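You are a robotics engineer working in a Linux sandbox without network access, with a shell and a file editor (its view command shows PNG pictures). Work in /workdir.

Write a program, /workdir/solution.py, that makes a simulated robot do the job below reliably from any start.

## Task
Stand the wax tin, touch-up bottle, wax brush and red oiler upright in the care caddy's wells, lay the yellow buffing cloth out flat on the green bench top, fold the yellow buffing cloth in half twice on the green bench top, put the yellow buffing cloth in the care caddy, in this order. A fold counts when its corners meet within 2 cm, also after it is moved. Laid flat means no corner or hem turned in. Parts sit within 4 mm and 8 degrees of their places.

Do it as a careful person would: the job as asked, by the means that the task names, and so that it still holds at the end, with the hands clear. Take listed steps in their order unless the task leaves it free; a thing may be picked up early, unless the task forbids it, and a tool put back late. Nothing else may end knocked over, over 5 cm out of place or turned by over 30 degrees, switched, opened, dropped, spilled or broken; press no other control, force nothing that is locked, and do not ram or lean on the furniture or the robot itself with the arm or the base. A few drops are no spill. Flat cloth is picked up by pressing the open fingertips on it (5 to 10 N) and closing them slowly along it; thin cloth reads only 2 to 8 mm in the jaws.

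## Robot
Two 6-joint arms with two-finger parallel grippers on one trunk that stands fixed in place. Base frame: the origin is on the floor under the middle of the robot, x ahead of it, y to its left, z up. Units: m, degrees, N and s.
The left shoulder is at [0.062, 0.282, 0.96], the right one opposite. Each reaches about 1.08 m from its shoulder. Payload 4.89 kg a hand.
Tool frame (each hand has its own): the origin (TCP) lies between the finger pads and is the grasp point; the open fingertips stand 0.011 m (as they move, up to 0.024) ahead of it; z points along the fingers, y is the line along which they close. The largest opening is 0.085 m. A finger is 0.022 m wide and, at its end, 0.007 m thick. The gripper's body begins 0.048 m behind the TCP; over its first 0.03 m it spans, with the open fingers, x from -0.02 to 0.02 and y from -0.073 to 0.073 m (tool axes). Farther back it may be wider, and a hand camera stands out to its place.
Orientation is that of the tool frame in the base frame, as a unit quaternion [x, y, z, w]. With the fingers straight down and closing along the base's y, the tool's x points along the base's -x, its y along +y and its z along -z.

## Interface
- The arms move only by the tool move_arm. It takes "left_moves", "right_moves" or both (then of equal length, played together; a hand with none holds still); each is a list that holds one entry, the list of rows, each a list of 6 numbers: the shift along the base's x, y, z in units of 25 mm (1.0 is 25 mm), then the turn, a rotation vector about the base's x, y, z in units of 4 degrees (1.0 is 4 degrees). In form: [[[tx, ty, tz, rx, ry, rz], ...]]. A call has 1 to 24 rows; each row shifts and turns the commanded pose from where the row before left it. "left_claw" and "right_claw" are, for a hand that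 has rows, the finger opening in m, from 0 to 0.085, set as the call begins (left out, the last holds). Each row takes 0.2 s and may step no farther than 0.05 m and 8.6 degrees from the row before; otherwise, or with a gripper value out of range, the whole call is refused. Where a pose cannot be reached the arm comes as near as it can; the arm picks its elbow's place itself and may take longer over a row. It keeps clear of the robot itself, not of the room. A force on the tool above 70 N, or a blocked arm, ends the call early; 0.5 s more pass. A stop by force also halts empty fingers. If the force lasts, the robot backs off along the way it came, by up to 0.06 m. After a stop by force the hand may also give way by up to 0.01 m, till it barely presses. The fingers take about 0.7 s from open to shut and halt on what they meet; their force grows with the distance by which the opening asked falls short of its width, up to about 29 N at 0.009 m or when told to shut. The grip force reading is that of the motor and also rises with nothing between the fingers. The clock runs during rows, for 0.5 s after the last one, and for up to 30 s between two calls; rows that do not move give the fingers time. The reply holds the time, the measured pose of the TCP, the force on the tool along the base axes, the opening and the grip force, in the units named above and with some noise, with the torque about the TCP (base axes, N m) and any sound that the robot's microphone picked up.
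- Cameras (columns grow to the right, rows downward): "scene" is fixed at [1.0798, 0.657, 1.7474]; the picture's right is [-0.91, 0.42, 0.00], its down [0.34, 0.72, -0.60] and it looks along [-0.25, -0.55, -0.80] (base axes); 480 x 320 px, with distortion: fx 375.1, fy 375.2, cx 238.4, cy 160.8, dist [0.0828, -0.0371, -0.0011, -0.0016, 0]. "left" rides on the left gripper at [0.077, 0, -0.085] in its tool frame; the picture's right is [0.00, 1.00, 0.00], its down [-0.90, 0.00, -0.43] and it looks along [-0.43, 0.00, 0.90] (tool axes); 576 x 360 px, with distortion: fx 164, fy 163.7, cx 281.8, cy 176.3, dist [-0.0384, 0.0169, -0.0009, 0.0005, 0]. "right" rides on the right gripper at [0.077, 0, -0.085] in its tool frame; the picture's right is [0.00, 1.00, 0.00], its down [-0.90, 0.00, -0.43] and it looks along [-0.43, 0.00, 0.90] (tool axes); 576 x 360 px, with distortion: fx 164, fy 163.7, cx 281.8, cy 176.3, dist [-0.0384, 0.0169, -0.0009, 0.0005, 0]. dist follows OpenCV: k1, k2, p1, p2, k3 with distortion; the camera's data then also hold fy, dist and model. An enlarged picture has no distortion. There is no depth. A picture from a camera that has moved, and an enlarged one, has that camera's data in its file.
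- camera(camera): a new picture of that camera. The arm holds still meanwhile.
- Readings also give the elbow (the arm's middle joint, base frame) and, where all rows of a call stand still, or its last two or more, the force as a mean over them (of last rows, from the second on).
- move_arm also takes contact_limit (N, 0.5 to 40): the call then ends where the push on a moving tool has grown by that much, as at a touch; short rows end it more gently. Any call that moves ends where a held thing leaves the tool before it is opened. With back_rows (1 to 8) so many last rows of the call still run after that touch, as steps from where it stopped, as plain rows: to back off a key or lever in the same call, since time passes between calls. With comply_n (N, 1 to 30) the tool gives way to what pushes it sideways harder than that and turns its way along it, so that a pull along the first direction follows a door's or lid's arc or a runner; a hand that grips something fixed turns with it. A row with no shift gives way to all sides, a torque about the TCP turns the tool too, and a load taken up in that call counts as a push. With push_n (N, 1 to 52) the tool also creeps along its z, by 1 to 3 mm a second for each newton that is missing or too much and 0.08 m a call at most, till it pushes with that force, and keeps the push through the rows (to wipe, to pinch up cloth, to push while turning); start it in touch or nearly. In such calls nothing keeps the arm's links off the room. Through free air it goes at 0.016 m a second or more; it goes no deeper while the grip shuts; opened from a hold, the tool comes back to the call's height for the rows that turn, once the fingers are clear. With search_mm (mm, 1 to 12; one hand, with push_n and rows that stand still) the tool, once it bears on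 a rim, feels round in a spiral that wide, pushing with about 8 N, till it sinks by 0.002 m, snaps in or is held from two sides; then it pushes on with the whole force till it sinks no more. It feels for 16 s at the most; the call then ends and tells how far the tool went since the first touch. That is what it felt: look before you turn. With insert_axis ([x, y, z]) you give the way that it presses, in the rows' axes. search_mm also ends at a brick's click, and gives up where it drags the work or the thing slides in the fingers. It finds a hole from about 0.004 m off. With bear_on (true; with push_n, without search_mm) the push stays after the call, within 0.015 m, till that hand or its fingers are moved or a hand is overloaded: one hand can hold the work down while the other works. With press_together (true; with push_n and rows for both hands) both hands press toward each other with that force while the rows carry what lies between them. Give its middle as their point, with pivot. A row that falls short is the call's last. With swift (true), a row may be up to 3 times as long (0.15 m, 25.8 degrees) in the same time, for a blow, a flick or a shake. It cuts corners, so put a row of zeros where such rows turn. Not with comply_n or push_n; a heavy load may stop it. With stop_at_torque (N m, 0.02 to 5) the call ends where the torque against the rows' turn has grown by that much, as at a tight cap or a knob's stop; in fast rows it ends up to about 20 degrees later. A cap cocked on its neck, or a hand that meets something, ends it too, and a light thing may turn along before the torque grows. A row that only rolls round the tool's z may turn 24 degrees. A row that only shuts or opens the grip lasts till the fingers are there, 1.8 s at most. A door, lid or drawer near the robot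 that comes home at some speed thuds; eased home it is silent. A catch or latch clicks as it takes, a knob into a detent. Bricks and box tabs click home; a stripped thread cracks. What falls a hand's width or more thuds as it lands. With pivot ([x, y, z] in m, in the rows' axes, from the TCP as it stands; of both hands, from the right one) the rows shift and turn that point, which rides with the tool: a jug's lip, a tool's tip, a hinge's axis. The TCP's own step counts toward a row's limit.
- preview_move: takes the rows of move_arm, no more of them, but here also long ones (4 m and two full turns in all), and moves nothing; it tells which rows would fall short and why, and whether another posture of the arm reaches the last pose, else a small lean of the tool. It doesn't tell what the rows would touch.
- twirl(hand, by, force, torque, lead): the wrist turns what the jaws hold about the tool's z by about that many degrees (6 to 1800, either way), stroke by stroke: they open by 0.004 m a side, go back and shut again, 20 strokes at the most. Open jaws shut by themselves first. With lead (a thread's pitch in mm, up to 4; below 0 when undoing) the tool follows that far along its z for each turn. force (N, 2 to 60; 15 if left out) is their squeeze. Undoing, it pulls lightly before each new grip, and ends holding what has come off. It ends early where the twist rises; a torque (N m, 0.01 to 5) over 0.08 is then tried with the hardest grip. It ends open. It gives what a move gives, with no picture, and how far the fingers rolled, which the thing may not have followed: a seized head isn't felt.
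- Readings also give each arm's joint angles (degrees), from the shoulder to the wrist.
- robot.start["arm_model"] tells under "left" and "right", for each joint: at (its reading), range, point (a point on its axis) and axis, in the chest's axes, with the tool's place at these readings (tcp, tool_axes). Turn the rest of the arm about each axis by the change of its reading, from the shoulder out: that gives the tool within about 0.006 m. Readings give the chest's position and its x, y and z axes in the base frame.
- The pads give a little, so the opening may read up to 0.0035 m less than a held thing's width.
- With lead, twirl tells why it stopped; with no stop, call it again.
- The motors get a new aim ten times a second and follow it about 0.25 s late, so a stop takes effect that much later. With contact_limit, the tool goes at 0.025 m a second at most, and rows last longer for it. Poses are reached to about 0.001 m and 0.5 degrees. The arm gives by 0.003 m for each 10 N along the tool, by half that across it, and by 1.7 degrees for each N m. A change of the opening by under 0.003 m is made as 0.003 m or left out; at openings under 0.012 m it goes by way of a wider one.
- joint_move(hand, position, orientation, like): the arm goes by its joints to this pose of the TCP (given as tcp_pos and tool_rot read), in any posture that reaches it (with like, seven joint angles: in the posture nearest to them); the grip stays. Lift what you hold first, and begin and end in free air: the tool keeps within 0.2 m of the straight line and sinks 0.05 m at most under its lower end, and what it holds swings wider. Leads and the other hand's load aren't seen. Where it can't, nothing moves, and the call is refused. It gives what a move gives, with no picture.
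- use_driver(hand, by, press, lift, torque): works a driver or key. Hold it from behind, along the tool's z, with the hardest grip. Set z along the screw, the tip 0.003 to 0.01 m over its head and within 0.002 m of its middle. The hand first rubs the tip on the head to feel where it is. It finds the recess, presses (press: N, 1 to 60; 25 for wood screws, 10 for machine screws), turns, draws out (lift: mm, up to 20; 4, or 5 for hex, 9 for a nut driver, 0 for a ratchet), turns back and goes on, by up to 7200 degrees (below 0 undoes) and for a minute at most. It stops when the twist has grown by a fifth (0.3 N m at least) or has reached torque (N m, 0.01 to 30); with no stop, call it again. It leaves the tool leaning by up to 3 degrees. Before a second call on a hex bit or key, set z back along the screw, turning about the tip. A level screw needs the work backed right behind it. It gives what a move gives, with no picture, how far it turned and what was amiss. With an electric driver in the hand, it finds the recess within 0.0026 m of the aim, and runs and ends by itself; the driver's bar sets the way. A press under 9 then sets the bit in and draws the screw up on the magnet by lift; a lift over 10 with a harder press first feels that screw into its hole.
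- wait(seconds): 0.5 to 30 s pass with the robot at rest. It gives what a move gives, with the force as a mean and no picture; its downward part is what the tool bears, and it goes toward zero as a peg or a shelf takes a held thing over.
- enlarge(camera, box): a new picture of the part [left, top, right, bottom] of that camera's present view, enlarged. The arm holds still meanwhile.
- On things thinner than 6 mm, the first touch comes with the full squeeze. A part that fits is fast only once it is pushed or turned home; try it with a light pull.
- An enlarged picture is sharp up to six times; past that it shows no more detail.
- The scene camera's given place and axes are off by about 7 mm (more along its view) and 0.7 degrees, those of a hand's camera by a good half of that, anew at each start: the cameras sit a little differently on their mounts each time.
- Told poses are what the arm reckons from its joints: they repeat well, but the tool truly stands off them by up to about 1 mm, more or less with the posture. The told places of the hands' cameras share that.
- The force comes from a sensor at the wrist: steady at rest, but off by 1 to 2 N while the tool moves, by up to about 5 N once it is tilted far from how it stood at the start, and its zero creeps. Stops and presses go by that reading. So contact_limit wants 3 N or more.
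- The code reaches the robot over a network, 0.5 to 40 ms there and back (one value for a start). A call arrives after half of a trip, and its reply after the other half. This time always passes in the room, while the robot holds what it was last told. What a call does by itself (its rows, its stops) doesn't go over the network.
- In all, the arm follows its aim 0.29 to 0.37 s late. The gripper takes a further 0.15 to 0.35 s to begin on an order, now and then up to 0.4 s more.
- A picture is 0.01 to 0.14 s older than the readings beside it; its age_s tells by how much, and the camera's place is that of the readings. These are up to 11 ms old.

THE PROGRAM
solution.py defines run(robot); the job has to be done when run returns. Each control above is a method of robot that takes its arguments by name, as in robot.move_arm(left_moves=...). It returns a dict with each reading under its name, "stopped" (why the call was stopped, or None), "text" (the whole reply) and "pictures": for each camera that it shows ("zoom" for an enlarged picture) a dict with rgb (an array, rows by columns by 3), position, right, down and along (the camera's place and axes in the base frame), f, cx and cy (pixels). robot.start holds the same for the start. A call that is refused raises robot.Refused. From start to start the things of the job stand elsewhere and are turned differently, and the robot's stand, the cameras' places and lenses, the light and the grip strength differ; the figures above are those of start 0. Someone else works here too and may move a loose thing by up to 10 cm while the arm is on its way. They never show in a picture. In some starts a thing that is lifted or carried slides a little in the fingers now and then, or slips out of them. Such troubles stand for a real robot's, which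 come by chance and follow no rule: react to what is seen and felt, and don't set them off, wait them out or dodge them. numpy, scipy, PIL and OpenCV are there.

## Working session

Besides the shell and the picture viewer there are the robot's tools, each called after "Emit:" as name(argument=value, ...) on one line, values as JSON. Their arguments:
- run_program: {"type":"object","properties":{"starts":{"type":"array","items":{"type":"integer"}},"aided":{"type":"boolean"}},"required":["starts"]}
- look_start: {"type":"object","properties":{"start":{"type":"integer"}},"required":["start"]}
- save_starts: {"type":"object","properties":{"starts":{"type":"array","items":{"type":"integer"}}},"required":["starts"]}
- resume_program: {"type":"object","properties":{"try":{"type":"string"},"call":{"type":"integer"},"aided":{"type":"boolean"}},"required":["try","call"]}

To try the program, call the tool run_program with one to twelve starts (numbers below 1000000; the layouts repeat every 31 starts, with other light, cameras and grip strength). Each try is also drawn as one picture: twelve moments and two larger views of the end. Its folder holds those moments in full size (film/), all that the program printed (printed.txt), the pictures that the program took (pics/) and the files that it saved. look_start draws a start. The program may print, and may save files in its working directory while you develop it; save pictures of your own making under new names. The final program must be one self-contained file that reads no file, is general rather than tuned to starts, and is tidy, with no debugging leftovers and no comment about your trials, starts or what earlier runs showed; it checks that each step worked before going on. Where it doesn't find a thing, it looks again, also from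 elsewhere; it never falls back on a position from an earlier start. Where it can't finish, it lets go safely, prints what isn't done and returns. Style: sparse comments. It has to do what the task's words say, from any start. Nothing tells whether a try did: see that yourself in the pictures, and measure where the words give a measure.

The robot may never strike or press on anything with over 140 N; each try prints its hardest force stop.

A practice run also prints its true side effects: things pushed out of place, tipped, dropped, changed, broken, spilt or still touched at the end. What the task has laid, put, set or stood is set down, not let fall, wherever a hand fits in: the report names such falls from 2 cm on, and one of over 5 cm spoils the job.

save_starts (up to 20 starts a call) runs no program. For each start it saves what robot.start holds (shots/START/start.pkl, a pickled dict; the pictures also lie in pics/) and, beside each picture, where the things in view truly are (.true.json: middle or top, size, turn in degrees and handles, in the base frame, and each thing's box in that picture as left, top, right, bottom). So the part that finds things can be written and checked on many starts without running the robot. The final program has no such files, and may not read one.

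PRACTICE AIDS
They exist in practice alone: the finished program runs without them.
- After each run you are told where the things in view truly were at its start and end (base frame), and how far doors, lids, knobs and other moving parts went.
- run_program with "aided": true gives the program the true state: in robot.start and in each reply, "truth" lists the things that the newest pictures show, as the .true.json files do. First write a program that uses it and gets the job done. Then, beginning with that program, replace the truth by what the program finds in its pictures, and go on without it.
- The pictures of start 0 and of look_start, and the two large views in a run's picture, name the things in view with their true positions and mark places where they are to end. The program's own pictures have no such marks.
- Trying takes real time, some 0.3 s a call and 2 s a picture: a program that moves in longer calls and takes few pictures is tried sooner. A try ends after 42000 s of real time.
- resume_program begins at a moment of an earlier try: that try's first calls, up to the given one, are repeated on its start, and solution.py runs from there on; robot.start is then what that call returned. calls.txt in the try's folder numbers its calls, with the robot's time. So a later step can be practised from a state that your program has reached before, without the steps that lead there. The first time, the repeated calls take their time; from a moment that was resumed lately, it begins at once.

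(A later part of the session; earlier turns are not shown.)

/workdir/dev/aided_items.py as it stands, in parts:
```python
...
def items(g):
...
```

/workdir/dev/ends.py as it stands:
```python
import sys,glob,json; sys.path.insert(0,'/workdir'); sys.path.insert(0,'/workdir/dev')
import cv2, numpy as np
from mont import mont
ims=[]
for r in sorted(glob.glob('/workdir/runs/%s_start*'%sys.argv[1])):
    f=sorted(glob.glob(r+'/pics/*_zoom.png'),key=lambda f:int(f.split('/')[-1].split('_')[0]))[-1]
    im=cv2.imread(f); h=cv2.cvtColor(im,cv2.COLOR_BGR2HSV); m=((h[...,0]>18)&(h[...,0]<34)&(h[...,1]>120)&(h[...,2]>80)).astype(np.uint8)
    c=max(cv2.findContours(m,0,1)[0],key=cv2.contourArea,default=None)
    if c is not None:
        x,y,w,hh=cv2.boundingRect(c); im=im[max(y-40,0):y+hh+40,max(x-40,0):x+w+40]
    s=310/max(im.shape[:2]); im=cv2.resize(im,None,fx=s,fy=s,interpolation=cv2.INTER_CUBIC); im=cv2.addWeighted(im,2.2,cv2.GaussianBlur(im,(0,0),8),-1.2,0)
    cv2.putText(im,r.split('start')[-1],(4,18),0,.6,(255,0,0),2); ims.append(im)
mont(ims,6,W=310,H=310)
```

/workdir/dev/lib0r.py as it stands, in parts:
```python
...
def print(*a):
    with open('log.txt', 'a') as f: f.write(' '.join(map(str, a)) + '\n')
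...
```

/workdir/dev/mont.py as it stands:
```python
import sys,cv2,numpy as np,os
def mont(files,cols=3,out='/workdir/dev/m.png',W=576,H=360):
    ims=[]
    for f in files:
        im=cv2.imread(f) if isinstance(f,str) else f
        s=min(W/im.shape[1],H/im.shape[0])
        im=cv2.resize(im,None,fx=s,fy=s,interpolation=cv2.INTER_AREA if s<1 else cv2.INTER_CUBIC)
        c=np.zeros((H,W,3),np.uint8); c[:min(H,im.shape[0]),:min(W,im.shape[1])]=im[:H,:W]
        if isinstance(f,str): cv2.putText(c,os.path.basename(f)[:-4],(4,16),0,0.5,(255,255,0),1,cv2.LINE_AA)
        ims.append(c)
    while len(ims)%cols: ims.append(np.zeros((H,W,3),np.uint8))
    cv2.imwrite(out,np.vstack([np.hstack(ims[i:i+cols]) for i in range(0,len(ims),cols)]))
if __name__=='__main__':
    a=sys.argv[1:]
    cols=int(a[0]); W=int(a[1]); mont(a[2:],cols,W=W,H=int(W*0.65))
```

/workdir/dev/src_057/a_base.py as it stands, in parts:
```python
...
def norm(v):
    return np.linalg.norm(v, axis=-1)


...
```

Emit:
run_program(starts=[226,227,228,229,230,231,232,233,234,235,236,237])

```text
start 226: the program ran to its end; ended at 801 s after 480 calls; force stops 0; side effects: none; picture: runs/057_start226/film.png
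truly, at the start (base frame, m): care caddy middle [0.933, -0.214, 0.753], turned 37.0 degrees; small wax tin middle [0.722, 0.098, 0.76], turned 61.0 degrees; touch-up bottle middle [0.762, 0.314, 0.783], turned 17.0 degrees; wax brush middle [0.701, -0.064, 0.782], turned 42.0 degrees; red oiler middle [0.691, 0.215, 0.782], turned 10.0 degrees; yellow buffing cloth middle [0.894, 0.184, 0.764], its own corners [[0.834, 0.174, 0.741], [0.879, 0.087, 0.741], [0.845, 0.163, 0.775], [0.899, 0.312, 0.741]], 18% lying open; green bench top top [0.92, -0.125, 0.74], turned -90.0 degrees; care caddy top [0.956, -0.244, 0.746], turned 37.0 degrees; model drawer middle [0.704, 0.545, 0.765], turned -93.0 degrees; bed slat middle [0.89, 0.488, 0.753], turned -90.0 degrees; bed slat middle [0.89, 0.529, 0.753], turned -90.0 degrees; bed slat middle [0.89, 0.57, 0.753], turned -90.0 degrees; slat rest middle [0.89, 0.59, 0.745], turned -90.0 degrees
truly, at the end (base frame, m): care caddy middle [0.933, -0.214, 0.753], turned 37.0 degrees; small wax tin middle [0.808, -0.17, 0.766], turned 61.0 degrees; touch-up bottle middle [0.861, -0.131, 0.789], turned 9.0 degrees; wax brush middle [0.903, -0.099, 0.788], turned 48.0 degrees; red oiler middle [0.939, -0.072, 0.788], turned 6.0 degrees; yellow buffing cloth middle [0.964, -0.238, 0.754], its own corners [[0.942, -0.349, 0.749], [0.954, -0.337, 0.759], [0.933, -0.345, 0.754], [0.939, -0.345, 0.75]], 25% lying open; green bench top top [0.92, -0.125, 0.74], turned -90.0 degrees; care caddy top [0.956, -0.244, 0.746], turned 37.0 degrees; model drawer middle [0.704, 0.545, 0.765], turned -93.0 degrees; model drawer middle [0.704, 0.675, 0.765], turned -88.0 degrees

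start 227: the program ran to its end; ended at 1734 s after 941 calls; force stops 0; side effects: none; picture: runs/057_start227/film.png
truly, at the start (base frame, m): care caddy middle [0.831, -0.372, 0.753], turned -36.0 degrees; small wax tin middle [0.846, 0.018, 0.76], turned -49.0 degrees; touch-up bottle middle [0.757, 0.028, 0.783], turned -37.0 degrees; wax brush middle [0.759, 0.363, 0.782], turned -8.0 degrees; red oiler middle [0.767, 0.174, 0.782], turned -37.0 degrees; yellow buffing cloth middle [0.907, 0.193, 0.765], its own corners [[0.851, 0.197, 0.741], [0.902, 0.104, 0.741], [0.864, 0.191, 0.786], [0.911, 0.332, 0.745]], 17% lying open; green bench top top [0.92, -0.125, 0.74], turned -90.0 degrees; care caddy top [0.808, -0.402, 0.746], turned -36.0 degrees; model drawer middle [0.704, 0.545, 0.765], turned -93.0 degrees
truly, at the end (base frame, m): care caddy middle [0.831, -0.372, 0.753], turned -36.0 degrees; small wax tin middle [0.836, -0.239, 0.766], turned -56.0 degrees; touch-up bottle middle [0.889, -0.279, 0.789], turned -50.0 degrees; wax brush middle [0.932, -0.31, 0.788], turned -20.0 degrees; red oiler middle [0.969, -0.336, 0.788], turned -62.0 degrees; yellow buffing cloth middle [0.809, -0.405, 0.751], its own corners [[0.702, -0.417, 0.753], [0.694, -0.42, 0.747], [0.697, -0.416, 0.749], [0.699, -0.413, 0.75]], 27% lying open; green bench top top [0.92, -0.125, 0.74], turned -90.0 degrees; care caddy top [0.808, -0.402, 0.746], turned -36.0 degrees; model drawer middle [0.704, 0.545, 0.765], turned -93.0 degrees; model drawer middle [0.704, 0.675, 0.765], turned -88.0 degrees

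start 228: the program ran to its end; ended at 2108 s after 1147 calls; force stops 0; side effects: none; picture: runs/057_start228/film.png
truly, at the start (base frame, m): care caddy middle [0.868, -0.242, 0.753], turned 89.0 degrees; small wax tin middle [0.826, -0.013, 0.76], turned -117.0 degrees; touch-up bottle middle [0.738, 0.192, 0.783], turned 128.0 degrees; wax brush middle [0.691, -0.019, 0.782], turned -140.0 degrees; red oiler middle [0.652, 0.28, 0.782], turned -151.0 degrees; yellow buffing cloth middle [0.895, 0.303, 0.762], its own corners [[0.836, 0.298, 0.741], [0.887, 0.195, 0.741], [0.844, 0.275, 0.769], [0.878, 0.447, 0.741]], 17% lying open; green bench top top [0.92, -0.075, 0.74], turned -90.0 degrees; care caddy top [0.906, -0.242, 0.746], turned 89.0 degrees; model drawer middle [0.704, 0.595, 0.765], turned -93.0 degrees; bed slat middle [0.89, 0.538, 0.753], turned -90.0 degrees; bed slat middle [0.89, 0.579, 0.753], turned -90.0 degrees; bed slat middle [0.89, 0.62, 0.753], turned -90.0 degrees; slat rest middle [0.89, 0.64, 0.745], turned -90.0 degrees; model drawer middle [0.704, 0.725, 0.765], turned -88.0 degrees; bed slat middle [0.89, 0.661, 0.753], turned -90.0 degrees
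truly, at the end (base frame, m): care caddy middle [0.868, -0.242, 0.753], turned 89.0 degrees; small wax tin middle [0.756, -0.314, 0.766], turned -119.0 degrees; touch-up bottle middle [0.759, -0.249, 0.789], turned 160.0 degrees; wax brush middle [0.759, -0.196, 0.788], turned -104.0 degrees; red oiler middle [0.759, -0.15, 0.788], turned -131.0 degrees; yellow buffing cloth middle [0.905, -0.245, 0.749], its own corners [[0.834, -0.16, 0.75], [0.833, -0.158, 0.752], [0.831, -0.165, 0.753], [0.827, -0.159, 0.75]], 26% lying open; green bench top top [0.92, -0.075, 0.74], turned -90.0 degrees; care caddy top [0.906, -0.242, 0.746], turned 89.0 degrees; model drawer middle [0.704, 0.595, 0.765], turned -93.0 degrees; model drawer middle [0.704, 0.725, 0.765], turned -88.0 degrees

start 229: the program ran to its end; ended at 621 s after 374 calls; force stops 0; side effects: none; picture: runs/057_start229/film.png
truly, at the start (base frame, m): care caddy middle [0.832, -0.276, 0.753], turned 90.0 degrees; small wax tin middle [0.759, 0.349, 0.76], turned 11.0 degrees; touch-up bottle middle [0.695, 0.1, 0.783], turned 85.0 degrees; wax brush middle [0.646, 0.299, 0.782], turned -101.0 degrees; red oiler middle [0.856, 0.054, 0.782], turned -167.0 degrees; yellow buffing cloth middle [0.909, 0.189, 0.762], its own corners [[0.855, 0.174, 0.741], [0.949, 0.091, 0.741], [0.87, 0.139, 0.778], [0.866, 0.309, 0.741]], 18% lying open; green bench top top [0.92, -0.125, 0.74], turned -90.0 degrees; care caddy top [0.87, -0.276, 0.746], turned 90.0 degrees; model drawer middle [0.704, 0.545, 0.765], turned -93.0 degrees; bed slat middle [0.89, 0.488, 0.753], turned -90.0 degrees
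truly, at the end (base frame, m): care caddy middle [0.832, -0.276, 0.753], turned 90.0 degrees; small wax tin middle [0.722, -0.351, 0.766], turned -39.0 degrees; touch-up bottle middle [0.722, -0.285, 0.789], turned 96.0 degrees; wax brush middle [0.722, -0.232, 0.788], turned -90.0 degrees; red oiler middle [0.721, -0.185, 0.788], turned -131.0 degrees; yellow buffing cloth middle [0.869, -0.282, 0.75], its own corners [[0.79, -0.203, 0.75], [0.791, -0.201, 0.749], [0.783, -0.203, 0.747], [0.789, -0.21, 0.752]], 25% lying open; green bench top top [0.92, -0.125, 0.74], turned -90.0 degrees; care caddy top [0.87, -0.276, 0.746], turned 90.0 degrees; model drawer middle [0.704, 0.545, 0.765], turned -93.0 degrees; model drawer middle [0.704, 0.675, 0.765], turned -88.0 degrees

start 230: the program ran to its end; ended at 2474 s after 1357 calls; force stops 0; side effects: none; picture: runs/057_start230/film.png
truly, at the start (base frame, m): care caddy middle [0.817, -0.195, 0.753], turned 131.0 degrees; small wax tin middle [0.734, 0.127, 0.76], turned -34.0 degrees; touch-up bottle middle [0.721, 0.038, 0.783], turned -175.0 degrees; wax brush middle [0.851, 0.054, 0.782], turned 114.0 degrees; red oiler middle [0.763, 0.254, 0.782], turned 47.0 degrees; yellow buffing cloth middle [0.91, 0.214, 0.763], its own corners [[0.853, 0.205, 0.741], [0.927, 0.114, 0.744], [0.871, 0.175, 0.781], [0.887, 0.33, 0.742]], 17% lying open; green bench top top [0.92, -0.125, 0.74], turned -90.0 degrees; care caddy top [0.846, -0.17, 0.746], turned 131.0 degrees; model drawer middle [0.704, 0.545, 0.765], turned -93.0 degrees; bed slat middle [0.89, 0.488, 0.753], turned -90.0 degrees
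truly, at the end (base frame, m): care caddy middle [0.817, -0.195, 0.753], turned 131.0 degrees; small wax tin middle [0.781, -0.323, 0.766], turned -67.0 degrees; touch-up bottle middle [0.738, -0.272, 0.789], turned -180.0 degrees; wax brush middle [0.703, -0.233, 0.788], turned 97.0 degrees; red oiler middle [0.673, -0.198, 0.788], turned -22.0 degrees; yellow buffing cloth middle [0.845, -0.175, 0.749], its own corners [[0.732, -0.162, 0.751], [0.737, -0.158, 0.752], [0.737, -0.161, 0.753], [0.73, -0.164, 0.75]], 27% lying open; green bench top top [0.92, -0.125, 0.74], turned -90.0 degrees; care caddy top [0.846, -0.17, 0.746], turned 131.0 degrees; model drawer middle [0.704, 0.545, 0.765], turned -93.0 degrees; model drawer middle [0.704, 0.675, 0.765], turned -88.0 degrees

start 231: the program ran to its end; ended at 1606 s after 910 calls; force stops 0; side effects: none; picture: runs/057_start231/film.png
truly, at the start (base frame, m): care caddy middle [0.832, -0.354, 0.753], turned -119.0 degrees; small wax tin middle [0.792, -0.115, 0.76], turned -56.0 degrees; touch-up bottle middle [0.699, -0.078, 0.783], turned -128.0 degrees; wax brush middle [0.782, 0.05, 0.782], turned 86.0 degrees; red oiler middle [0.786, 0.26, 0.782], turned 74.0 degrees; yellow buffing cloth middle [0.918, 0.18, 0.764], its own corners [[0.876, 0.187, 0.741], [0.917, 0.08, 0.741], [0.866, 0.148, 0.766], [0.898, 0.266, 0.744]], 15% lying open; green bench top top [0.92, -0.125, 0.74], turned -90.0 degrees; care caddy top [0.799, -0.336, 0.746], turned -119.0 degrees
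truly, at the end (base frame, m): care caddy middle [0.832, -0.355, 0.753], turned -119.0 degrees; small wax tin middle [0.966, -0.344, 0.766], turned -63.0 degrees; touch-up bottle middle [0.932, -0.403, 0.789], turned -114.0 degrees; wax brush middle [0.905, -0.449, 0.788], turned 101.0 degrees; red oiler middle [0.884, -0.488, 0.788], turned 35.0 degrees; yellow buffing cloth middle [0.799, -0.34, 0.749], its own corners [[0.688, -0.367, 0.75], [0.689, -0.361, 0.751], [0.695, -0.366, 0.752], [0.686, -0.37, 0.749]], 27% lying open; green bench top top [0.92, -0.125, 0.74], turned -90.0 degrees; care caddy top [0.799, -0.336, 0.746], turned -119.0 degrees; model drawer middle [0.704, 0.545, 0.765], turned -93.0 degrees; model drawer middle [0.704, 0.675, 0.765], turned -88.0 degrees

start 232: the program ran to its end; ended at 890 s after 520 calls; force stops 0; side effects: none; picture: runs/057_start232/film.png
truly, at the start (base frame, m): care caddy middle [0.861, -0.429, 0.753], turned -37.0 degrees; small wax tin middle [0.86, -0.169, 0.76], turned 70.0 degrees; touch-up bottle middle [0.76, 0.156, 0.783], turned -45.0 degrees; wax brush middle [0.7, -0.121, 0.782], turned 146.0 degrees; red oiler middle [0.665, 0.299, 0.782], turned 167.0 degrees; yellow buffing cloth middle [0.936, 0.176, 0.765], its own corners [[0.894, 0.171, 0.741], [0.932, 0.073, 0.741], [0.884, 0.14, 0.762], [0.912, 0.257, 0.741]], 16% lying open; green bench top top [0.92, -0.125, 0.74], turned -90.0 degrees; care caddy top [0.838, -0.459, 0.746], turned -37.0 degrees
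truly, at the end (base frame, m): care caddy middle [0.861, -0.429, 0.753], turned -37.0 degrees; small wax tin middle [0.867, -0.296, 0.766], turned 61.0 degrees; touch-up bottle middle [0.922, -0.336, 0.789], turned -49.0 degrees; wax brush middle [0.964, -0.368, 0.788], turned 137.0 degrees; red oiler middle [1.0, -0.395, 0.788], turned 118.0 degrees; yellow buffing cloth middle [0.842, -0.464, 0.751], its own corners [[0.726, -0.472, 0.747], [0.729, -0.468, 0.749], [0.73, -0.465, 0.75], [0.744, -0.475, 0.76]], 26% lying open; green bench top top [0.92, -0.125, 0.74], turned -90.0 degrees; care caddy top [0.838, -0.459, 0.746], turned -37.0 degrees; model drawer middle [0.704, 0.546, 0.765], turned -93.0 degrees; model drawer middle [0.704, 0.675, 0.765], turned -88.0 degrees

start 233: the program ran to its end; ended at 33 s after 28 calls; force stops 0; side effects: none; picture: runs/057_start233/film.png
truly, at the start (base frame, m): care caddy middle [0.932, -0.419, 0.753], turned 113.0 degrees; small wax tin middle [0.698, -0.165, 0.76], turned -55.0 degrees; touch-up bottle middle [0.742, 0.36, 0.783], turned 56.0 degrees; wax brush middle [0.643, 0.26, 0.782], turned -170.0 degrees; red oiler middle [0.755, 0.22, 0.782], turned -10.0 degrees; yellow buffing cloth middle [0.889, 0.203, 0.766], its own corners [[0.824, 0.195, 0.741], [0.891, 0.103, 0.741], [0.843, 0.183, 0.771], [0.859, 0.303, 0.741]], 16% lying open; green bench top top [0.92, -0.125, 0.74], turned -90.0 degrees; care caddy top [0.967, -0.404, 0.746], turned 113.0 degrees; model drawer middle [0.704, 0.545, 0.765], turned -93.0 degrees
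truly, at the end (base frame, m): care caddy middle [0.932, -0.419, 0.753], turned 113.0 degrees; small wax tin middle [0.698, -0.165, 0.76], turned -55.0 degrees; touch-up bottle middle [0.742, 0.36, 0.783], turned 56.0 degrees; wax brush middle [0.643, 0.26, 0.782], turned -170.0 degrees; red oiler middle [0.755, 0.22, 0.782], turned -10.0 degrees; yellow buffing cloth middle [0.889, 0.203, 0.766], its own corners [[0.824, 0.195, 0.741], [0.891, 0.103, 0.741], [0.843, 0.183, 0.771], [0.859, 0.303, 0.741]], 16% lying open; green bench top top [0.92, -0.125, 0.74], turned -90.0 degrees; care caddy top [0.967, -0.404, 0.746], turned 113.0 degrees; model drawer middle [0.704, 0.545, 0.765], turned -93.0 degrees; model drawer middle [0.704, 0.675, 0.765], turned -88.0 degrees
Stopped because the bench and the caddy are not to be seen. Not done: standing the wax tin in its well; standing the touch-up bottle in its well; standing the wax brush in its well; standing the red oiler in its well; folding the cloth and putting it in the caddy.

start 234: the program ran to its end; ended at 617 s after 379 calls; force stops 0; side effects: none; picture: runs/057_start234/film.png
truly, at the start (base frame, m): care caddy middle [0.89, -0.252, 0.753], turned -89.0 degrees; small wax tin middle [0.648, -0.071, 0.76], turned -40.0 degrees; touch-up bottle middle [0.825, -0.062, 0.783], turned -91.0 degrees; wax brush middle [0.746, -0.075, 0.782], turned -94.0 degrees; red oiler middle [0.685, 0.309, 0.782], turned -77.0 degrees; yellow buffing cloth middle [0.904, 0.139, 0.762], its own corners [[0.872, 0.147, 0.741], [0.926, 0.049, 0.741], [0.868, 0.122, 0.756], [0.864, 0.209, 0.746]], 17% lying open; green bench top top [0.92, -0.125, 0.74], turned -90.0 degrees; care caddy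 top [0.852, -0.252, 0.746], turned -89.0 degrees; model drawer middle [0.704, 0.546, 0.765], turned -93.0 degrees; bed slat middle [0.89, 0.488, 0.753], turned -90.0 degrees; bed slat middle [0.89, 0.529, 0.753], turned -90.0 degrees
truly, at the end (base frame, m): care caddy middle [0.89, -0.252, 0.753], turned -89.0 degrees; small wax tin middle [1.0, -0.175, 0.766], turned -43.0 degrees; touch-up bottle middle [1.0, -0.24, 0.789], turned -54.0 degrees; wax brush middle [1.001, -0.294, 0.788], turned -81.0 degrees; red oiler middle [1.001, -0.339, 0.788], turned -71.0 degrees; yellow buffing cloth middle [0.849, -0.259, 0.749], its own corners [[0.767, -0.186, 0.752], [0.766, -0.178, 0.747], [0.77, -0.179, 0.749], [0.766, -0.185, 0.75]], 26% lying open; green bench top top [0.92, -0.125, 0.74], turned -90.0 degrees; care caddy top [0.852, -0.253, 0.746], turned -89.0 degrees; model drawer middle [0.704, 0.546, 0.765], turned -93.0 degrees; model drawer middle [0.704, 0.675, 0.765], turned -88.0 degrees

start 235: the program ran to its end; ended at 747 s after 452 calls; force stops 0; side effects: none; picture: runs/057_start235/film.png
truly, at the start (base frame, m): care caddy middle [0.847, -0.395, 0.753], turned 133.0 degrees; small wax tin middle [0.88, -0.025, 0.76], turned 170.0 degrees; touch-up bottle middle [0.705, -0.035, 0.783], turned 72.0 degrees; wax brush middle [0.679, 0.321, 0.782], turned 65.0 degrees; red oiler middle [0.746, 0.161, 0.782], turned -6.0 degrees; yellow buffing cloth middle [0.823, 0.239, 0.763], its own corners [[0.752, 0.214, 0.741], [0.835, 0.15, 0.741], [0.823, 0.174, 0.778], [0.805, 0.37, 0.741]], 19% lying open; green bench top top [0.92, -0.125, 0.74], turned -90.0 degrees; care caddy top [0.875, -0.369, 0.746],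 turned 133.0 degrees; model drawer middle [0.704, 0.545, 0.765], turned -93.0 degrees
truly, at the end (base frame, m): care caddy middle [0.847, -0.395, 0.753], turned 133.0 degrees; small wax tin middle [0.818, -0.525, 0.766], turned 165.0 degrees; touch-up bottle middle [0.772, -0.476, 0.789], turned 67.0 degrees; wax brush middle [0.736, -0.437, 0.788], turned 0.0 degrees; red oiler middle [0.704, -0.404, 0.788], turned -68.0 degrees; yellow buffing cloth middle [0.872, -0.374, 0.749], its own corners [[0.765, -0.378, 0.756], [0.757, -0.371, 0.747], [0.758, -0.37, 0.749], [0.757, -0.372, 0.75]], 27% lying open; green bench top top [0.92, -0.125, 0.74], turned -90.0 degrees; care caddy top [0.875, -0.369, 0.746], turned 133.0 degrees; model drawer middle [0.704, 0.545, 0.765], turned -93.0 degrees; model drawer middle [0.704, 0.675, 0.765], turned -88.0 degrees

start 236: the program ran to its end; ended at 1130 s after 648 calls; force stops 0; side effects: none; picture: runs/057_start236/film.png
truly, at the start (base frame, m): care caddy middle [0.947, -0.358, 0.753], turned 164.0 degrees; small wax tin middle [0.71, -0.165, 0.76], turned -71.0 degrees; touch-up bottle middle [0.83, -0.086, 0.783], turned 26.0 degrees; wax brush middle [0.73, 0.232, 0.782], turned -140.0 degrees; red oiler middle [0.743, 0.287, 0.782], turned -67.0 degrees; yellow buffing cloth middle [0.897, 0.164, 0.763], its own corners [[0.844, 0.163, 0.741], [0.893, 0.059, 0.741], [0.843, 0.109, 0.764], [0.879, 0.271, 0.741]], 17% lying open; green bench top top [0.92, -0.125, 0.74], turned -90.0 degrees; care caddy top [0.957, -0.321, 0.746], turned 164.0 degrees
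truly, at the end (base frame, m): care caddy middle [0.947, -0.358, 0.753], turned 164.0 degrees; small wax tin middle [0.988, -0.486, 0.766], turned -83.0 degrees; touch-up bottle middle [0.922, -0.466, 0.789], turned 20.0 degrees; wax brush middle [0.872, -0.451, 0.788], turned -177.0 degrees; red oiler middle [0.827, -0.438, 0.788], turned -87.0 degrees; yellow buffing cloth middle [0.958, -0.324, 0.749], its own corners [[0.858, -0.373, 0.749], [0.856, -0.378, 0.747], [0.862, -0.374, 0.756], [0.858, -0.372, 0.755]], 27% lying open; green bench top top [0.92, -0.125, 0.74], turned -90.0 degrees; care caddy top [0.957, -0.321, 0.746], turned 164.0 degrees; model drawer middle [0.704, 0.545, 0.765], turned -93.0 degrees; model drawer middle [0.704, 0.675, 0.765], turned -88.0 degrees

start 237: the program ran to its end; ended at 1056 s after 619 calls; force stops 0; side effects: none; picture: runs/057_start237/film.png
truly, at the start (base frame, m): care caddy middle [0.916, -0.217, 0.753], turned 143.0 degrees; small wax tin middle [0.741, 0.021, 0.76], turned 6.0 degrees; touch-up bottle middle [0.685, 0.181, 0.783], turned 95.0 degrees; wax brush middle [0.779, 0.101, 0.782], turned -126.0 degrees; red oiler middle [0.678, 0.296, 0.782], turned 26.0 degrees; yellow buffing cloth middle [0.826, 0.278, 0.764], its own corners [[0.756, 0.277, 0.741], [0.798, 0.184, 0.741], [0.761, 0.255, 0.766], [0.907, 0.399, 0.742]], 17% lying open; green bench top top [0.92, -0.075, 0.74], turned -90.0 degrees; care caddy top [0.939, -0.186, 0.746], turned 143.0 degrees
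truly, at the end (base frame, m): care caddy middle [0.916, -0.217, 0.753], turned 143.0 degrees; small wax tin middle [0.911, -0.35, 0.766], turned -2.0 degrees; touch-up bottle middle [0.856, -0.31, 0.789], turned 68.0 degrees; wax brush middle [0.814, -0.279, 0.788], turned -133.0 degrees; red oiler middle [0.777, -0.252, 0.788], turned -22.0 degrees; yellow buffing cloth middle [0.944, -0.196, 0.75], its own corners [[0.832, -0.21, 0.749], [0.829, -0.21, 0.747], [0.838, -0.219, 0.752], [0.833, -0.215, 0.751]], 27% lying open; green bench top top [0.92, -0.075, 0.74], turned -90.0 degrees; care caddy top [0.939, -0.187, 0.746], turned 143.0 degrees; model drawer middle [0.704, 0.595, 0.765], turned -93.0 degrees; model drawer middle [0.704, 0.725, 0.765], turned -88.0 degrees
```

```bash
cd /workdir; python3 dev/ends.py 057; ls runs/057_start233 runs/057_start233/pics; cat runs/057_start233/printed.txt; for s in 226 227 228 229 230 231 232 234 235 236 237; do echo == $s; cat runs/057_start$s/printed.txt; done
```

```text
runs/057_start233:
calls.txt
film
film.png
pics
printed.txt
solution.py

runs/057_start233/pics:
000_left.json
000_left.png
000_right.json
000_right.png
000_scene.json
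000_scene.png
001_zoom.json
001_zoom.png
002_zoom.json
002_zoom.png
005_zoom.json
005_zoom.png
006_zoom.json
006_zoom.png
010_zoom.json
010_zoom.png
011_zoom.json
011_zoom.png
015_zoom.json
015_zoom.png
016_zoom.json
016_zoom.png
019_zoom.json
019_zoom.png
020_zoom.json
020_zoom.png
024_zoom.json
024_zoom.png
025_zoom.json
025_zoom.png
029_zoom.json
029_zoom.png
030_zoom.json
030_zoom.png
Stopped because the bench and the caddy are not to be seen. Not done: standing the wax tin in its well; standing the touch-up bottle in its well; standing the wax brush in its well; standing the red oiler in its well; folding the cloth and putting it in the caddy.
== 226
== 227
== 228
== 229
== 230
== 231
== 232
== 234
== 235
== 236
== 237
```

View /workdir/dev/m.png

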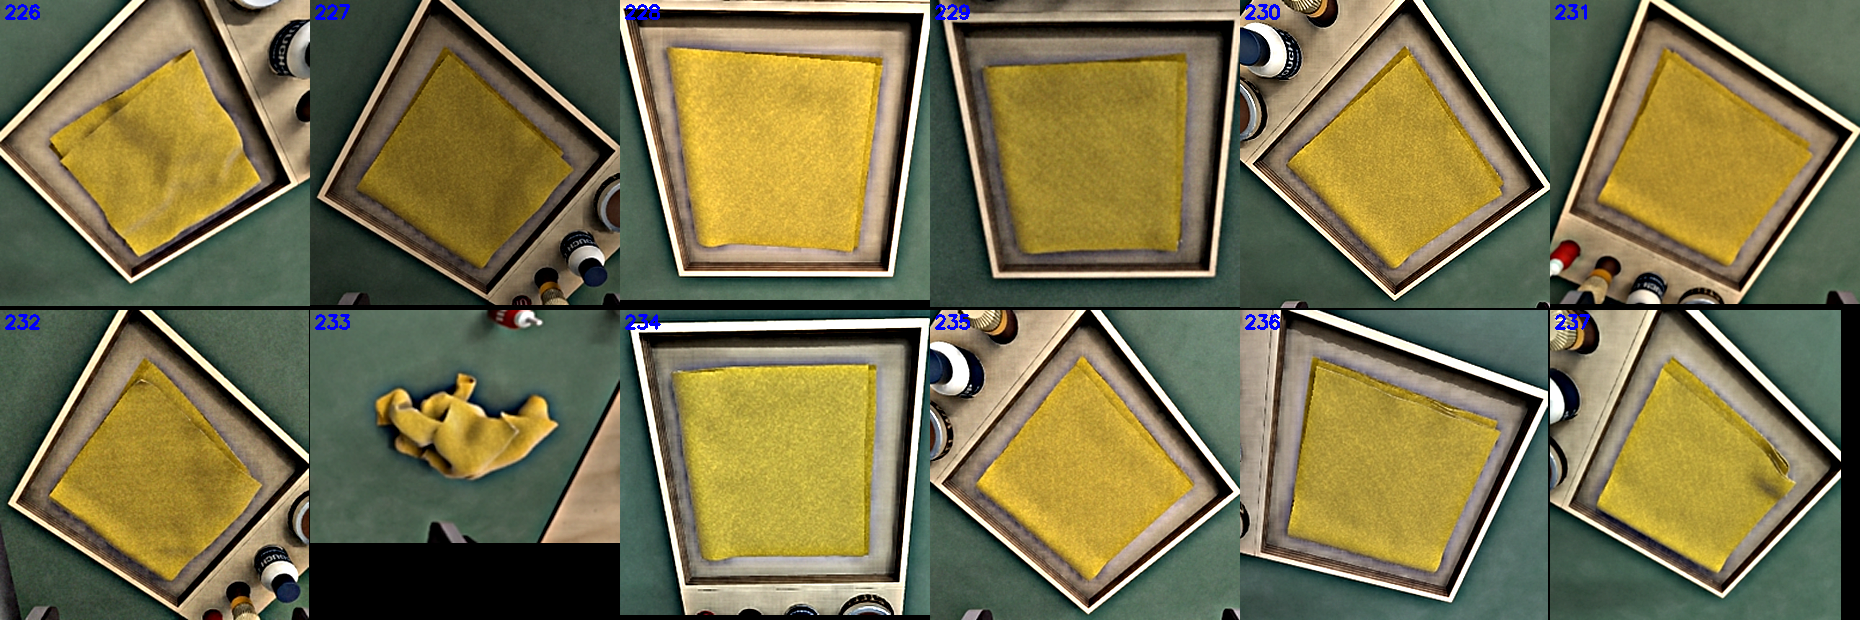

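```bash
cd /workdir; cat > dev/gaps.py <<'E'
import numpy as np, itertools, sys
D={226:[[0.942, -0.349, 0.749], [0.954, -0.337, 0.759], [0.933, -0.345, 0.754], [0.939, -0.345, 0.75]],
227:[[0.702, -0.417, 0.753], [0.694, -0.42, 0.747], [0.697, -0.416, 0.749], [0.699, -0.413, 0.75]],
228:[[0.834, -0.16, 0.75], [0.833, -0.158, 0.752], [0.831, -0.165, 0.753], [0.827, -0.159, 0.75]],
229:[[0.79, -0.203, 0.75], [0.791, -0.201, 0.749], [0.783, -0.203, 0.747], [0.789, -0.21, 0.752]],
230:[[0.732, -0.162, 0.751], [0.737, -0.158, 0.752], [0.737, -0.161, 0.753], [0.73, -0.164, 0.75]],
231:[[0.688, -0.367, 0.75], [0.689, -0.361, 0.751], [0.695, -0.366, 0.752], [0.686, -0.37, 0.749]],
232:[[0.726, -0.472, 0.747], [0.729, -0.468, 0.749], [0.73, -0.465, 0.75], [0.744, -0.475, 0.76]],
234:[[0.767, -0.186, 0.752], [0.766, -0.178, 0.747], [0.77, -0.179, 0.749], [0.766, -0.185, 0.75]],
235:[[0.765, -0.378, 0.756], [0.757, -0.371, 0.747], [0.758, -0.37, 0.749], [0.757, -0.372, 0.75]],
236:[[0.858, -0.373, 0.749], [0.856, -0.378, 0.747], [0.862, -0.374, 0.756], [0.858, -0.372, 0.755]],
237:[[0.832, -0.21, 0.749], [0.829, -0.21, 0.747], [0.838, -0.219, 0.752], [0.833, -0.215, 0.751]]}
for k,v in D.items():
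    v=np.array(v)
    print(k, {f'{i}{j}':(round(np.linalg.norm(v[i]-v[j])*1e3), round(np.linalg.norm((v[i]-v[j])[:2])*1e3)) for i,j in itertools.combinations(range(4),2)})
E
python3 dev/gaps.py; cat runs/057_start233/calls.txt | cut -c1-220; cat src/z_run.py
```

```text
226 {'01': (20, 17), '02': (11, 10), '03': (5, 5), '12': (23, 22), '13': (19, 17), '23': (7, 6)}
227 {'01': (10, 9), '02': (6, 5), '03': (6, 5), '12': (5, 5), '13': (9, 9), '23': (4, 4)}
228 {'01': (3, 2), '02': (7, 6), '03': (7, 7), '12': (7, 7), '13': (6, 6), '23': (8, 7)}
229 {'01': (2, 2), '02': (8, 7), '03': (7, 7), '12': (8, 8), '13': (10, 9), '23': (10, 9)}
230 {'01': (6, 6), '02': (5, 5), '03': (3, 3), '12': (3, 3), '13': (9, 9), '23': (8, 8)}
231 {'01': (6, 6), '02': (7, 7), '03': (4, 4), '12': (8, 8), '13': (10, 9), '23': (10, 10)}
232 {'01': (5, 5), '02': (9, 8), '03': (22, 18), '12': (3, 3), '13': (20, 17), '23': (20, 17)}
234 {'01': (9, 8), '02': (8, 8), '03': (2, 1), '12': (5, 4), '13': (8, 7), '23': (7, 7)}
235 {'01': (14, 11), '02': (13, 11), '03': (12, 10), '12': (2, 1), '13': (3, 1), '23': (2, 2)}
236 {'01': (6, 5), '02': (8, 4), '03': (6, 1), '12': (12, 7), '13': (10, 6), '23': (5, 4)}
237 {'01': (4, 3), '02': (11, 11), '03': (5, 5), '12': (14, 13), '13': (8, 6), '23': (6, 6)}
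1 0.0 s enlarge
2 0.3 s enlarge
3 1.9 s move_arm
4 3.6 s move_arm
5 3.6 s enlarge
6 3.6 s enlarge
7 5.3 s move_arm
8 7.2 s move_arm
9 7.2 s enlarge
10 7.2 s enlarge
11 9.9 s move_arm
12 11.8 s move_arm
13 11.8 s enlarge
14 11.8 s enlarge
15 13.6 s move_arm
16 16.4 s move_arm
17 16.4 s enlarge
18 16.4 s enlarge
19 19.7 s move_arm
20 22.1 s move_arm
21 22.1 s enlarge
22 22.1 s enlarge
23 24.8 s move_arm
24 27.6 s move_arm
25 27.6 s enlarge
26 27.6 s enlarge
27 30.7 s move_arm
28 33.4 s move_arm


# ---------------------------------------------------------------- the job

# each step with the rectangle that the cloth has to show before it
CLOTH_STEPS = ((first_fold, CLOTH, CLOTH), (turn_strip, HALF, CLOTH), (second_fold, HALF, CLOTH),
               (turn_stack, HALF, HALF), (stow, HALF, HALF))


def fill_wells(rig):
    find_items(rig.world, look_over(rig))
    for name in ITEMS:
        stand_in_well(rig, name)
    del rig.world.posts['cloth']


def cloth_step(rig, step, short, long):
    """Do a step if the cloth has the right shape, and again if a mishap has left it as it lay."""
    before = None
    for _ in range(3):
        P = survey(rig)[1]
        if before is not None and P[:, 0].min() < rig.world.front + .003:
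            slide(rig, {'left': [on_cloth(P.mean(0) + (x, 0, 0), 0, 10, .07) for x in (.02, .08)]}, .07)
            P = survey(rig)[1]
        note('STEP', step.__name__, rig.n)  #DEV
        if misfit(P, short, long) > 1.7 or before is not None and bluntness(P - P.mean(0), before - before.mean(0)).max() > .04:
            raise Trouble('the cloth does not lie as it should')
        before = quadrangle(P)
        try:
            return step(rig, before)
        except Trouble as trouble:
            note('TROUBLE', trouble)  #DEV
            give_up_hold(rig)
    raise Trouble('the cloth cannot be folded and stowed')


def fold_and_stow(rig):
    """Whenever the cloth comes out wrong, begin again by spreading it."""
    for attempt in range(6):
        try:
            if attempt and not within_left_reach(rig):
                fetch(rig)
            spread(rig)
            note('FLAT', rig.n)  #DEV
            true_up(rig)
            for step, short, long in CLOTH_STEPS:
                if step is turn_stack:
                    look_over(rig)
                cloth_step(rig, step, short, long)
            note('STOWED', rig.n)  #DEV
            return
        except Trouble as trouble:
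            note('TROUBLE', trouble)  #DEV
            last = trouble
            give_up_hold(rig)
    raise last


def within_left_reach(rig):
    with suppress(Trouble):
        P = survey(rig)[1]
        return rig.world.caddy_distance(P).min() > 0 and P[:, 1].mean() > -.08
    return False


def run(robot):
    rig = Rig(robot)
    try:
        for hand in SIDE:
            rig.calibrate(hand)
        fill_wells(rig)
        note('ITEMS DONE', rig.n, rig.now['time_s'])  #DEV
        fold_and_stow(rig)
    except Trouble as trouble:
        missing = [name for name in ITEMS if name not in rig.world.seated]
        print(f'Stopped because {trouble}. Not done:', *[f'standing the {name} in its well;' for name in missing],
              'folding the cloth and putting it in the caddy.')
    for hand in SIDE:
        with suppress(Trouble):
            rig.park(hand)
```

```bash
cd /workdir; cat src/e_see.py
```

```text
# ---------------------------------------------------------------- finding things

# outlines from foot to top: height and radius in mm, and the colour from there on
SHAPES = {
    'wax tin': ((6, 28, 'brown'), (29, 28, None), (41, 28, 'white'), (41, 23, 'lid'), (41, 0, None)),
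    'touch-up bottle': ((1, 18, 'white'), (21, 18, 'navy'), (56, 18, 'white'), (65, 14.5, None), (68, 11.3, 'navy'),
                        (86, 11.3, 'navy'), (86, 0, None)),
    'wax brush': ((1, 13, 'brown'), (22, 13, 'brown'), (34, 10.5, 'brown'), (45, 12, 'gold'), (58, 11.7, 'tan'),
                  (76, 13.5, 'tan'), (83, 9, 'tan'), (83, 0, None)),
    'red oiler': ((1, 11, 'red'), (46, 11, 'red'), (53, 7, 'white'), (61, 7, 'white'), (63, 2.5, 'white'), (84, 1.5, None)),
}


def climb(score, start, step, rounds):
    """Search ever finer grids round the best point so far; gives the point and its score."""
    offsets = grid(*[span(2, 1) if s else [0] for s in step]).reshape(-1, len(step)) * step
    for k in range(rounds):
        values = score(start + offsets / 2 ** k)
        start = start + offsets[np.argmax(values)] / 2 ** k
    return start, values.max()


def hidden(world, view, name, middle):
    """The pixels in which other items stand before an item with a given middle."""
    mask = np.zeros(view.size[::-1], np.uint8)
    for other, foot in world.feet.items():
        if other != name and world.axes[other] is UP and norm((foot - view.pos)[:2]) < norm((middle - view.pos)[:2]):
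            rings = [foot + (z * UP + (r + 1) * heading(np.arange(0, 360, 30))) / 1000 for z, r, _ in SHAPES[other]]
            for pair in zip(rings, rings[1:]):
                uv = view.px(np.vstack(pair))
                if uv.min() > -1e4:
                    cv2.fillConvexPoly(mask, cv2.convexHull(uv.astype(np.int32)), 1)
    return mask > 0


def likeness(view, name, fine):
    """A function that tells how much the picture looks like an item with given feet and axes."""
    images = {colour: np.where(view.hidden, np.float32(.4), view.match(colour)) for _, _, colour in SHAPES[name] if colour}
    around = np.radians(np.arange(0, 360, 45 / fine))[:, None]
    along = (np.arange(2 * fine) + .5)[:, None, None] / (2 * fine)

    def score(feet, axes, floor):
        feet, axes = feet[:, None, None], np.broadcast_to(axes, feet.shape)[:, None, None]
        side = unit(np.cross(axes, view.pos - feet))
        out = np.cos(around) * np.cross(side, axes) + np.sin(around) * side
        total = weights = 1e-9
        for (z0, r0, colour), (z1, r1, _) in zip(SHAPES[name], SHAPES[name][1:]):
            if colour:
                radius, centre = (r0 + along * (r1 - r0)) / 1000, feet + (z0 + along * (z1 - z0)) * axes / 1000
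                P = centre + radius * out
                facing = ((out * (z1 - z0) + axes * (r0 - r1)) * unit(view.pos - P)).sum(-1)
                seen = np.maximum(facing, 0) * radius[..., 0] * view.shows(P) * (P[..., 2] > np.reshape(floor, (-1, 1, 1)))
                share = (seen * sample(images[colour], view.px(P))).sum((1, 2)) / (seen.sum((1, 2)) + 1e-9)
                beside = sample(images[colour], view.px(centre + (radius + .0015) * side * vec([1], [-1]))).mean((1, 2))
                weight = seen.mean((1, 2)) ** .7
                total += weight * np.log(share * (1 - .7 * beside * (z1 - z0 > 8)) + .1)
                weights += weight
        return np.where(weights > 1e-6, np.exp(total / weights) - .1, 0)

    return score


def bench_green(view):
    points = grid(np.arange(.66, 1.2, .01), np.arange(-.45, .35, .01), [BENCH_Z]).reshape(-1, 3)
    tints = sample(view.tints() + view.green, view.px(points[view.shows(points)]))
    return np.median(tints[norm((tints - np.median(tints, 0))[:, :2]) < .1], 0)


def seen_as(views, colour, points):
    """How well each picture shows a colour at the points; nan where it doesn't show them."""
    return np.array([np.where(view.shows(points), sample(view.match(colour), view.px(points)), np.nan) for view in views])


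def find_bench(world, views):
    x, y = np.arange(.45, .95, .001), np.arange(-.3, .7, .001)
    green = np.nan_to_num(np.fmax.reduce(seen_as(views, 'green', grid(x, y, [BENCH_Z])[:, :, 0])))
    world.front = x[np.argmax(gaussian_filter1d(green[:, y < .3].mean(1), 3, order=1))]
    world.left = y[np.argmin(gaussian_filter1d(green[x > world.front].mean(0), 3, order=1))]
    world.back, world.right = world.front + BENCH_SIZE[0], world.left - BENCH_SIZE[1]
    return np.median(green[x > world.front][:, y < world.left]) > .5


def caddy_edges():
    """Points on the caddy's outline, then on the rims of its hollows, and the way off the wood at each."""
    points, outward = [], []
    for middle, half, sign in ((vec(0, 0), CADDY_HALF, 1), (vec(0, TRAY_ROW), vec(TRAY_HALF, TRAY_HALF), -1)):
        for normal in heading(vec(0, 90, 180, 270))[:, :2]:
            points.append(middle + half * (normal + span(.96, .08)[:, None] * normal[::-1]))
            outward.append(np.tile(sign * normal, (len(points[-1]), 1)))
    for item in ITEMS.values():
        outward.append(-heading(np.arange(0, 360, 20))[:, :2])
        points.append((item.well, WELL_ROW) - item.bore * outward[-1])
    return np.vstack(points), np.vstack(outward)


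def caddy_points(caddies, local, z):
    """Base-frame places of points in the caddy's axes, for each of several poses."""
    x, y, yaw = caddies.T[:, :, None]
    return np.stack([x, y, 0 * x], -1) + local[:, :1] * heading(yaw) + local[:, 1:] * heading(yaw + 90) + np.c_[z] * UP


def fit_caddy(view, caddy, focus=None):
    """Lay the caddy's edges on those of the picture, above all the ones near a focus."""
    local, outward = caddy_edges()
    outer = (np.abs(local) - CADDY_HALF).max(1) > -.001
    outward = caddy_points(caddy[None] * (0, 0, 1), outward, 0)[0]
    facing = (outward * (view.pos - caddy_points(caddy[None], local, 0)[0])).sum(1) > 0
    z = np.where(outer & facing, BENCH_Z, RIM_Z) - .002  # edges show a little low
    points = caddy_points(caddy[None], local, z)[0]
    normals = image_normals(view, points, np.cross(outward, UP))
    weights = view.shows(points) * (1. if focus is None else .1 + np.exp(-norm(points - focus) / .06))
    channels = np.where(outer[:, None], (2.5, 0, 0), (0, 0, 1.5))
    pixels = view.focal[0] / norm(points - view.pos)[:, None]
    for blur, step in ((.003, .005), (.001, .0012), (.0003, .0004)):
        image = view.tints(max(.6 * blur * np.median(pixels), .6))
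        across = normals * np.maximum(blur * pixels, 1.2)

        def contrast(caddies):
            uv = view.px(caddy_points(caddies, local, z))
            steps = ((sample(image, uv - across, np.nan) - sample(image, uv + across, np.nan)) * channels).sum(-1)
            return np.nan_to_num(steps / (abs(steps) + .5)) @ weights / (weights.sum() + 1e-9)

        caddy, score = climb(contrast, caddy, vec(step, step, 400 * step), 2)
    return caddy, score


def find_caddy(world, views):
    x, y = np.arange(world.front, world.back, .005), np.arange(world.right, world.left - .02, .005)
    points = grid(x, y, [RIM_Z - .008])[:, :, 0]
    wood = np.nan_to_num(seen_as(views, 'wood', points) - seen_as(views, 'green', points))
    wood = np.average(wood, 0, [norm(points - view.pos) ** -6 for view in views]).astype(np.float32)
    offsets, best = grid(*[span(.22, .005)] * 2), (-np.inf,)
    for yaw in range(0, 180, 3):
        beyond = (np.abs(offsets @ np.c_[heading(yaw), heading(yaw + 90)][:2]) - CADDY_HALF).max(-1)
        stencil = ((beyond < 0) - 1. * ((beyond > 0) & (beyond < .03))).astype(np.float32)
        fit = cv2.filter2D(wood, -1, stencil, borderType=cv2.BORDER_CONSTANT)
        i, j = np.unravel_index(np.argmax(fit), fit.shape)
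        best = max(best, (fit[i, j], x[i], y[j], yaw))
    rough = vec(*best[1:])
    view = min(views, key=lambda view: norm(view.pos[:2] - rough[:2]))
    caddy, score = max((fit_caddy(view, rough + (0, 0, half)) for half in (0, 180)), key=lambda fit: fit[1])
    note('   caddy', caddy.round(4), round(score, 2))  #DEV
    if score > .3:
        world.place_caddy(caddy)
    return score > .3


def ground(world, name, points):
    """The height at which an item would stand at each point."""
    sunk = (world.tray_distance(points) < 0) | (norm((points - well(world, name))[..., :2]) < .005)
    return np.where(world.caddy_distance(points) > 0, BENCH_Z, np.where(sunk, FLOOR_Z, RIM_Z))


def agreement(views, name, fine):
    """The same as likeness for several pictures, of which the nearer count more."""
    scores = [likeness(view, name, fine) for view in views]

    def score(feet, axes, floor):
        middles = feet + .03 * axes
        weights = np.array([view.shows(middles) / norm(middles - view.pos) ** 2 for view in views])
        return (weights * [score(feet, axes, floor) for score in scores]).sum(0) / (weights.sum(0) + 1e-9)

    return score


def search_standing(world, views, name, feet, fine):
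    """The best of some places for a standing item, refined: its score, foot and axis."""
    likely = agreement(views, name, fine)

    def score(feet):
        feet[:, 2] = ground(world, name, feet)
        home = norm(feet - well(world, name)) < .005
        odds = np.where(home | (world.caddy_distance(feet) > ITEMS[name].radius / 2), 1, .7)
        return odds * likely(feet, UP, np.where(home, RIM_Z, BENCH_Z))

    foot, value = climb(score, feet[np.argmax(score(feet))], vec(.002, .002, 0), 4)
    foot[2] = ground(world, name, foot)
    return value, foot, UP


def search_lying(world, views, name, guesses, fine):
    """The same for an item that lies, or leans in its well; a guess is the x and y of its middle, its heading and its pitch."""
    radius, half = ITEMS[name].radius, ITEMS[name].height / 2
    likely = agreement(views, name, fine)

    def placed(guesses):
        pitch, middles = np.radians(np.minimum(guesses[:, 3:], 75)), guesses[:, :3] * (1, 1, 0)
        axes = np.cos(pitch) * heading(guesses[:, 2]) + np.sin(pitch) * UP
        middles[:, 2] = ground(world, name, middles - np.sign(pitch) * half * axes) + radius + half * abs(axes[:, 2])
        feet = middles - half * axes
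        leaning = (guesses[:, 3] > 25) & (norm((feet - well(world, name))[:, :2]) < .012)
        feet[leaning, 2] = RIM_Z - .005
        return feet, axes, leaning

    def score(guesses):
        feet, axes, leaning = placed(guesses)
        return likely(feet, axes, leaning * RIM_Z) * np.where(leaning, .9, 1 - abs(guesses[:, 3]) / 200)

    guess, value = climb(score, guesses[np.argmax(score(guesses))], vec(.003, .003, 6, 6), 3)
    return (value, *np.concatenate(placed(guess[None])[:2]))


def find_items(world, views):
    world.feet, world.axes, world.posts = {}, {}, {}
    for name in world.seated:
        world.place(name, well(world, name))

    def places(name, step, height):
        points = world.raster(step, [BENCH_Z]).reshape(-1, 3)
        points = points[(np.fmax.reduce(seen_as(views, 'green', points + height * UP)) < .4) & (points[:, 1] > world.right + .025)]
        return points[distance_to_posts(world, points, name) > ITEMS[name].radius - .004]

    for name in ('red oiler', 'touch-up bottle', 'wax tin', 'wax brush'):
        if name in world.seated:
            continue
        found = search_standing(world, views, name, np.vstack([places(name, .005, .03), well(world, name)]), 1)
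        note('   item', name, found[1].round(4), round(found[0], 2), off_truth(None, name, *found[1:]))  #DEV
        if found[0] < .45:
            guesses = [(x, y, course, 0) for x, y, _ in places(name, .01, ITEMS[name].radius) for course in range(0, 360, 20)]
            half = ITEMS[name].height / 2
            guesses += [(*(well(world, name) + half * np.cos(np.radians(pitch)) * heading(course))[:2], course, pitch)
                        for course in range(0, 360, 15) for pitch in range(35, 80, 10)]
            lying = search_lying(world, views, name, np.array(guesses), 1)
            note('   lying', name, lying[1].round(4), lying[2].round(2), round(lying[0], 2), off_truth(None, name, *lying[1:]))  #DEV
            found = max(found, lying, key=lambda place: place[0])
        if found[0] > .2:
            world.place(name, *found[1:])
    points = world.raster(.015, BENCH_Z + np.arange(.005, .07, .01))
    tops = np.where(np.fmin.reduce(seen_as(views, 'yellow', points)) > .3, points[..., 2], 0).max(-1)
    heap = (tops > 0) & (distance_to_posts(world, points[:, :, 0], None) > .006)
    world.posts['cloth'] = [(x, y, .01, top) for (x, y, _), top in zip(points[heap, 0], tops[heap])]


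def look_over(rig):
    """Look over the bench with both hands, each time from other places, and find the caddy; gives the pictures."""
    world = rig.world
    rig.rise(SIDE, .14)
    for _ in range(3):
        world.surveys += 1
        middle = vec(.78, 0, 1.06) + .03 * heading(137 * world.surveys)
        views = []
        for offsets in ({'right': -.26, 'left': .26}, {'left': .46, 'right': 0}):
            for hand, y in offsets.items():
                rig.reach(hand, (middle + (0, y, 0), tool(0, 8)), .085)
            for hand, y in offsets.items():
                views.append(rig.picture(hand, cube(above(middle + (.1, y, 0), .02), .31, .32, 0)))
                rig.green[hand] = views[-1].green = bench_green(views[-1])
                save('survey', rig, views[-1], hand=hand)  #DEV
        if find_bench(world, views) and find_caddy(world, views):
            return views
    raise Trouble('the bench and the caddy are not to be seen')


def look_at_item(rig, hand, name, within):
    """Take a close look to place an item exactly; it has to be where it is thought to be."""
    world, foot, axis = rig.world, rig.world.feet[name], rig.world.axes[name]
    middle = foot + axis * ITEMS[name].height / 2
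    view = rig.picture(hand, cube(middle, *np.maximum(abs(middle - foot), ITEMS[name].radius) + (.02, .02, 0)))
    view.hidden = hidden(world, view, name, middle)
    around = grid(span(.016, .004), span(.016, .004), [0]).reshape(-1, 3)
    if axis is UP:
        score, found, axis = search_standing(world, [view], name, foot + around, 3)
    else:
        guesses = [(x, y, azimuth(axis), 90 - angle(axis, UP)) for x, y, _ in middle + around]
        score, found, axis = search_lying(world, [view], name, np.array(guesses), 2)
    save('item', rig, view, hand=hand, name=name, guess=foot)  #DEV
    note('   look', name, ((found - foot) * 1000).round(1), round(score, 2), off_truth(rig, name, found, axis))  #DEV
    if score < .3 or norm(found - foot) > within:
        raise Trouble(f'the {name} is not where it was')
    world.place(name, found, axis)


def look_at_caddy(rig, hand, name):
    """Take a close look to place the caddy exactly, above all the well for an item."""
    world = rig.world
    view = rig.picture(hand, caddy_points(world.caddy[None], cube(vec(0, 0), .125, .165), RIM_Z)[0])
    caddy, score = fit_caddy(view, world.caddy, well(world, name) + (RIM_Z - FLOOR_Z) * UP)
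    save('caddy', rig, view, hand=hand, guess=world.caddy)  #DEV
    note('   caddy', ((caddy - world.caddy) * (1000, 1000, 1)).round(1), round(score, 2))  #DEV
    if score < .13:
        raise Trouble('the caddy is not where it was')
    world.place_caddy(world.caddy + (caddy - world.caddy) * np.interp(score, (.13, .25), (0, 1)))
```

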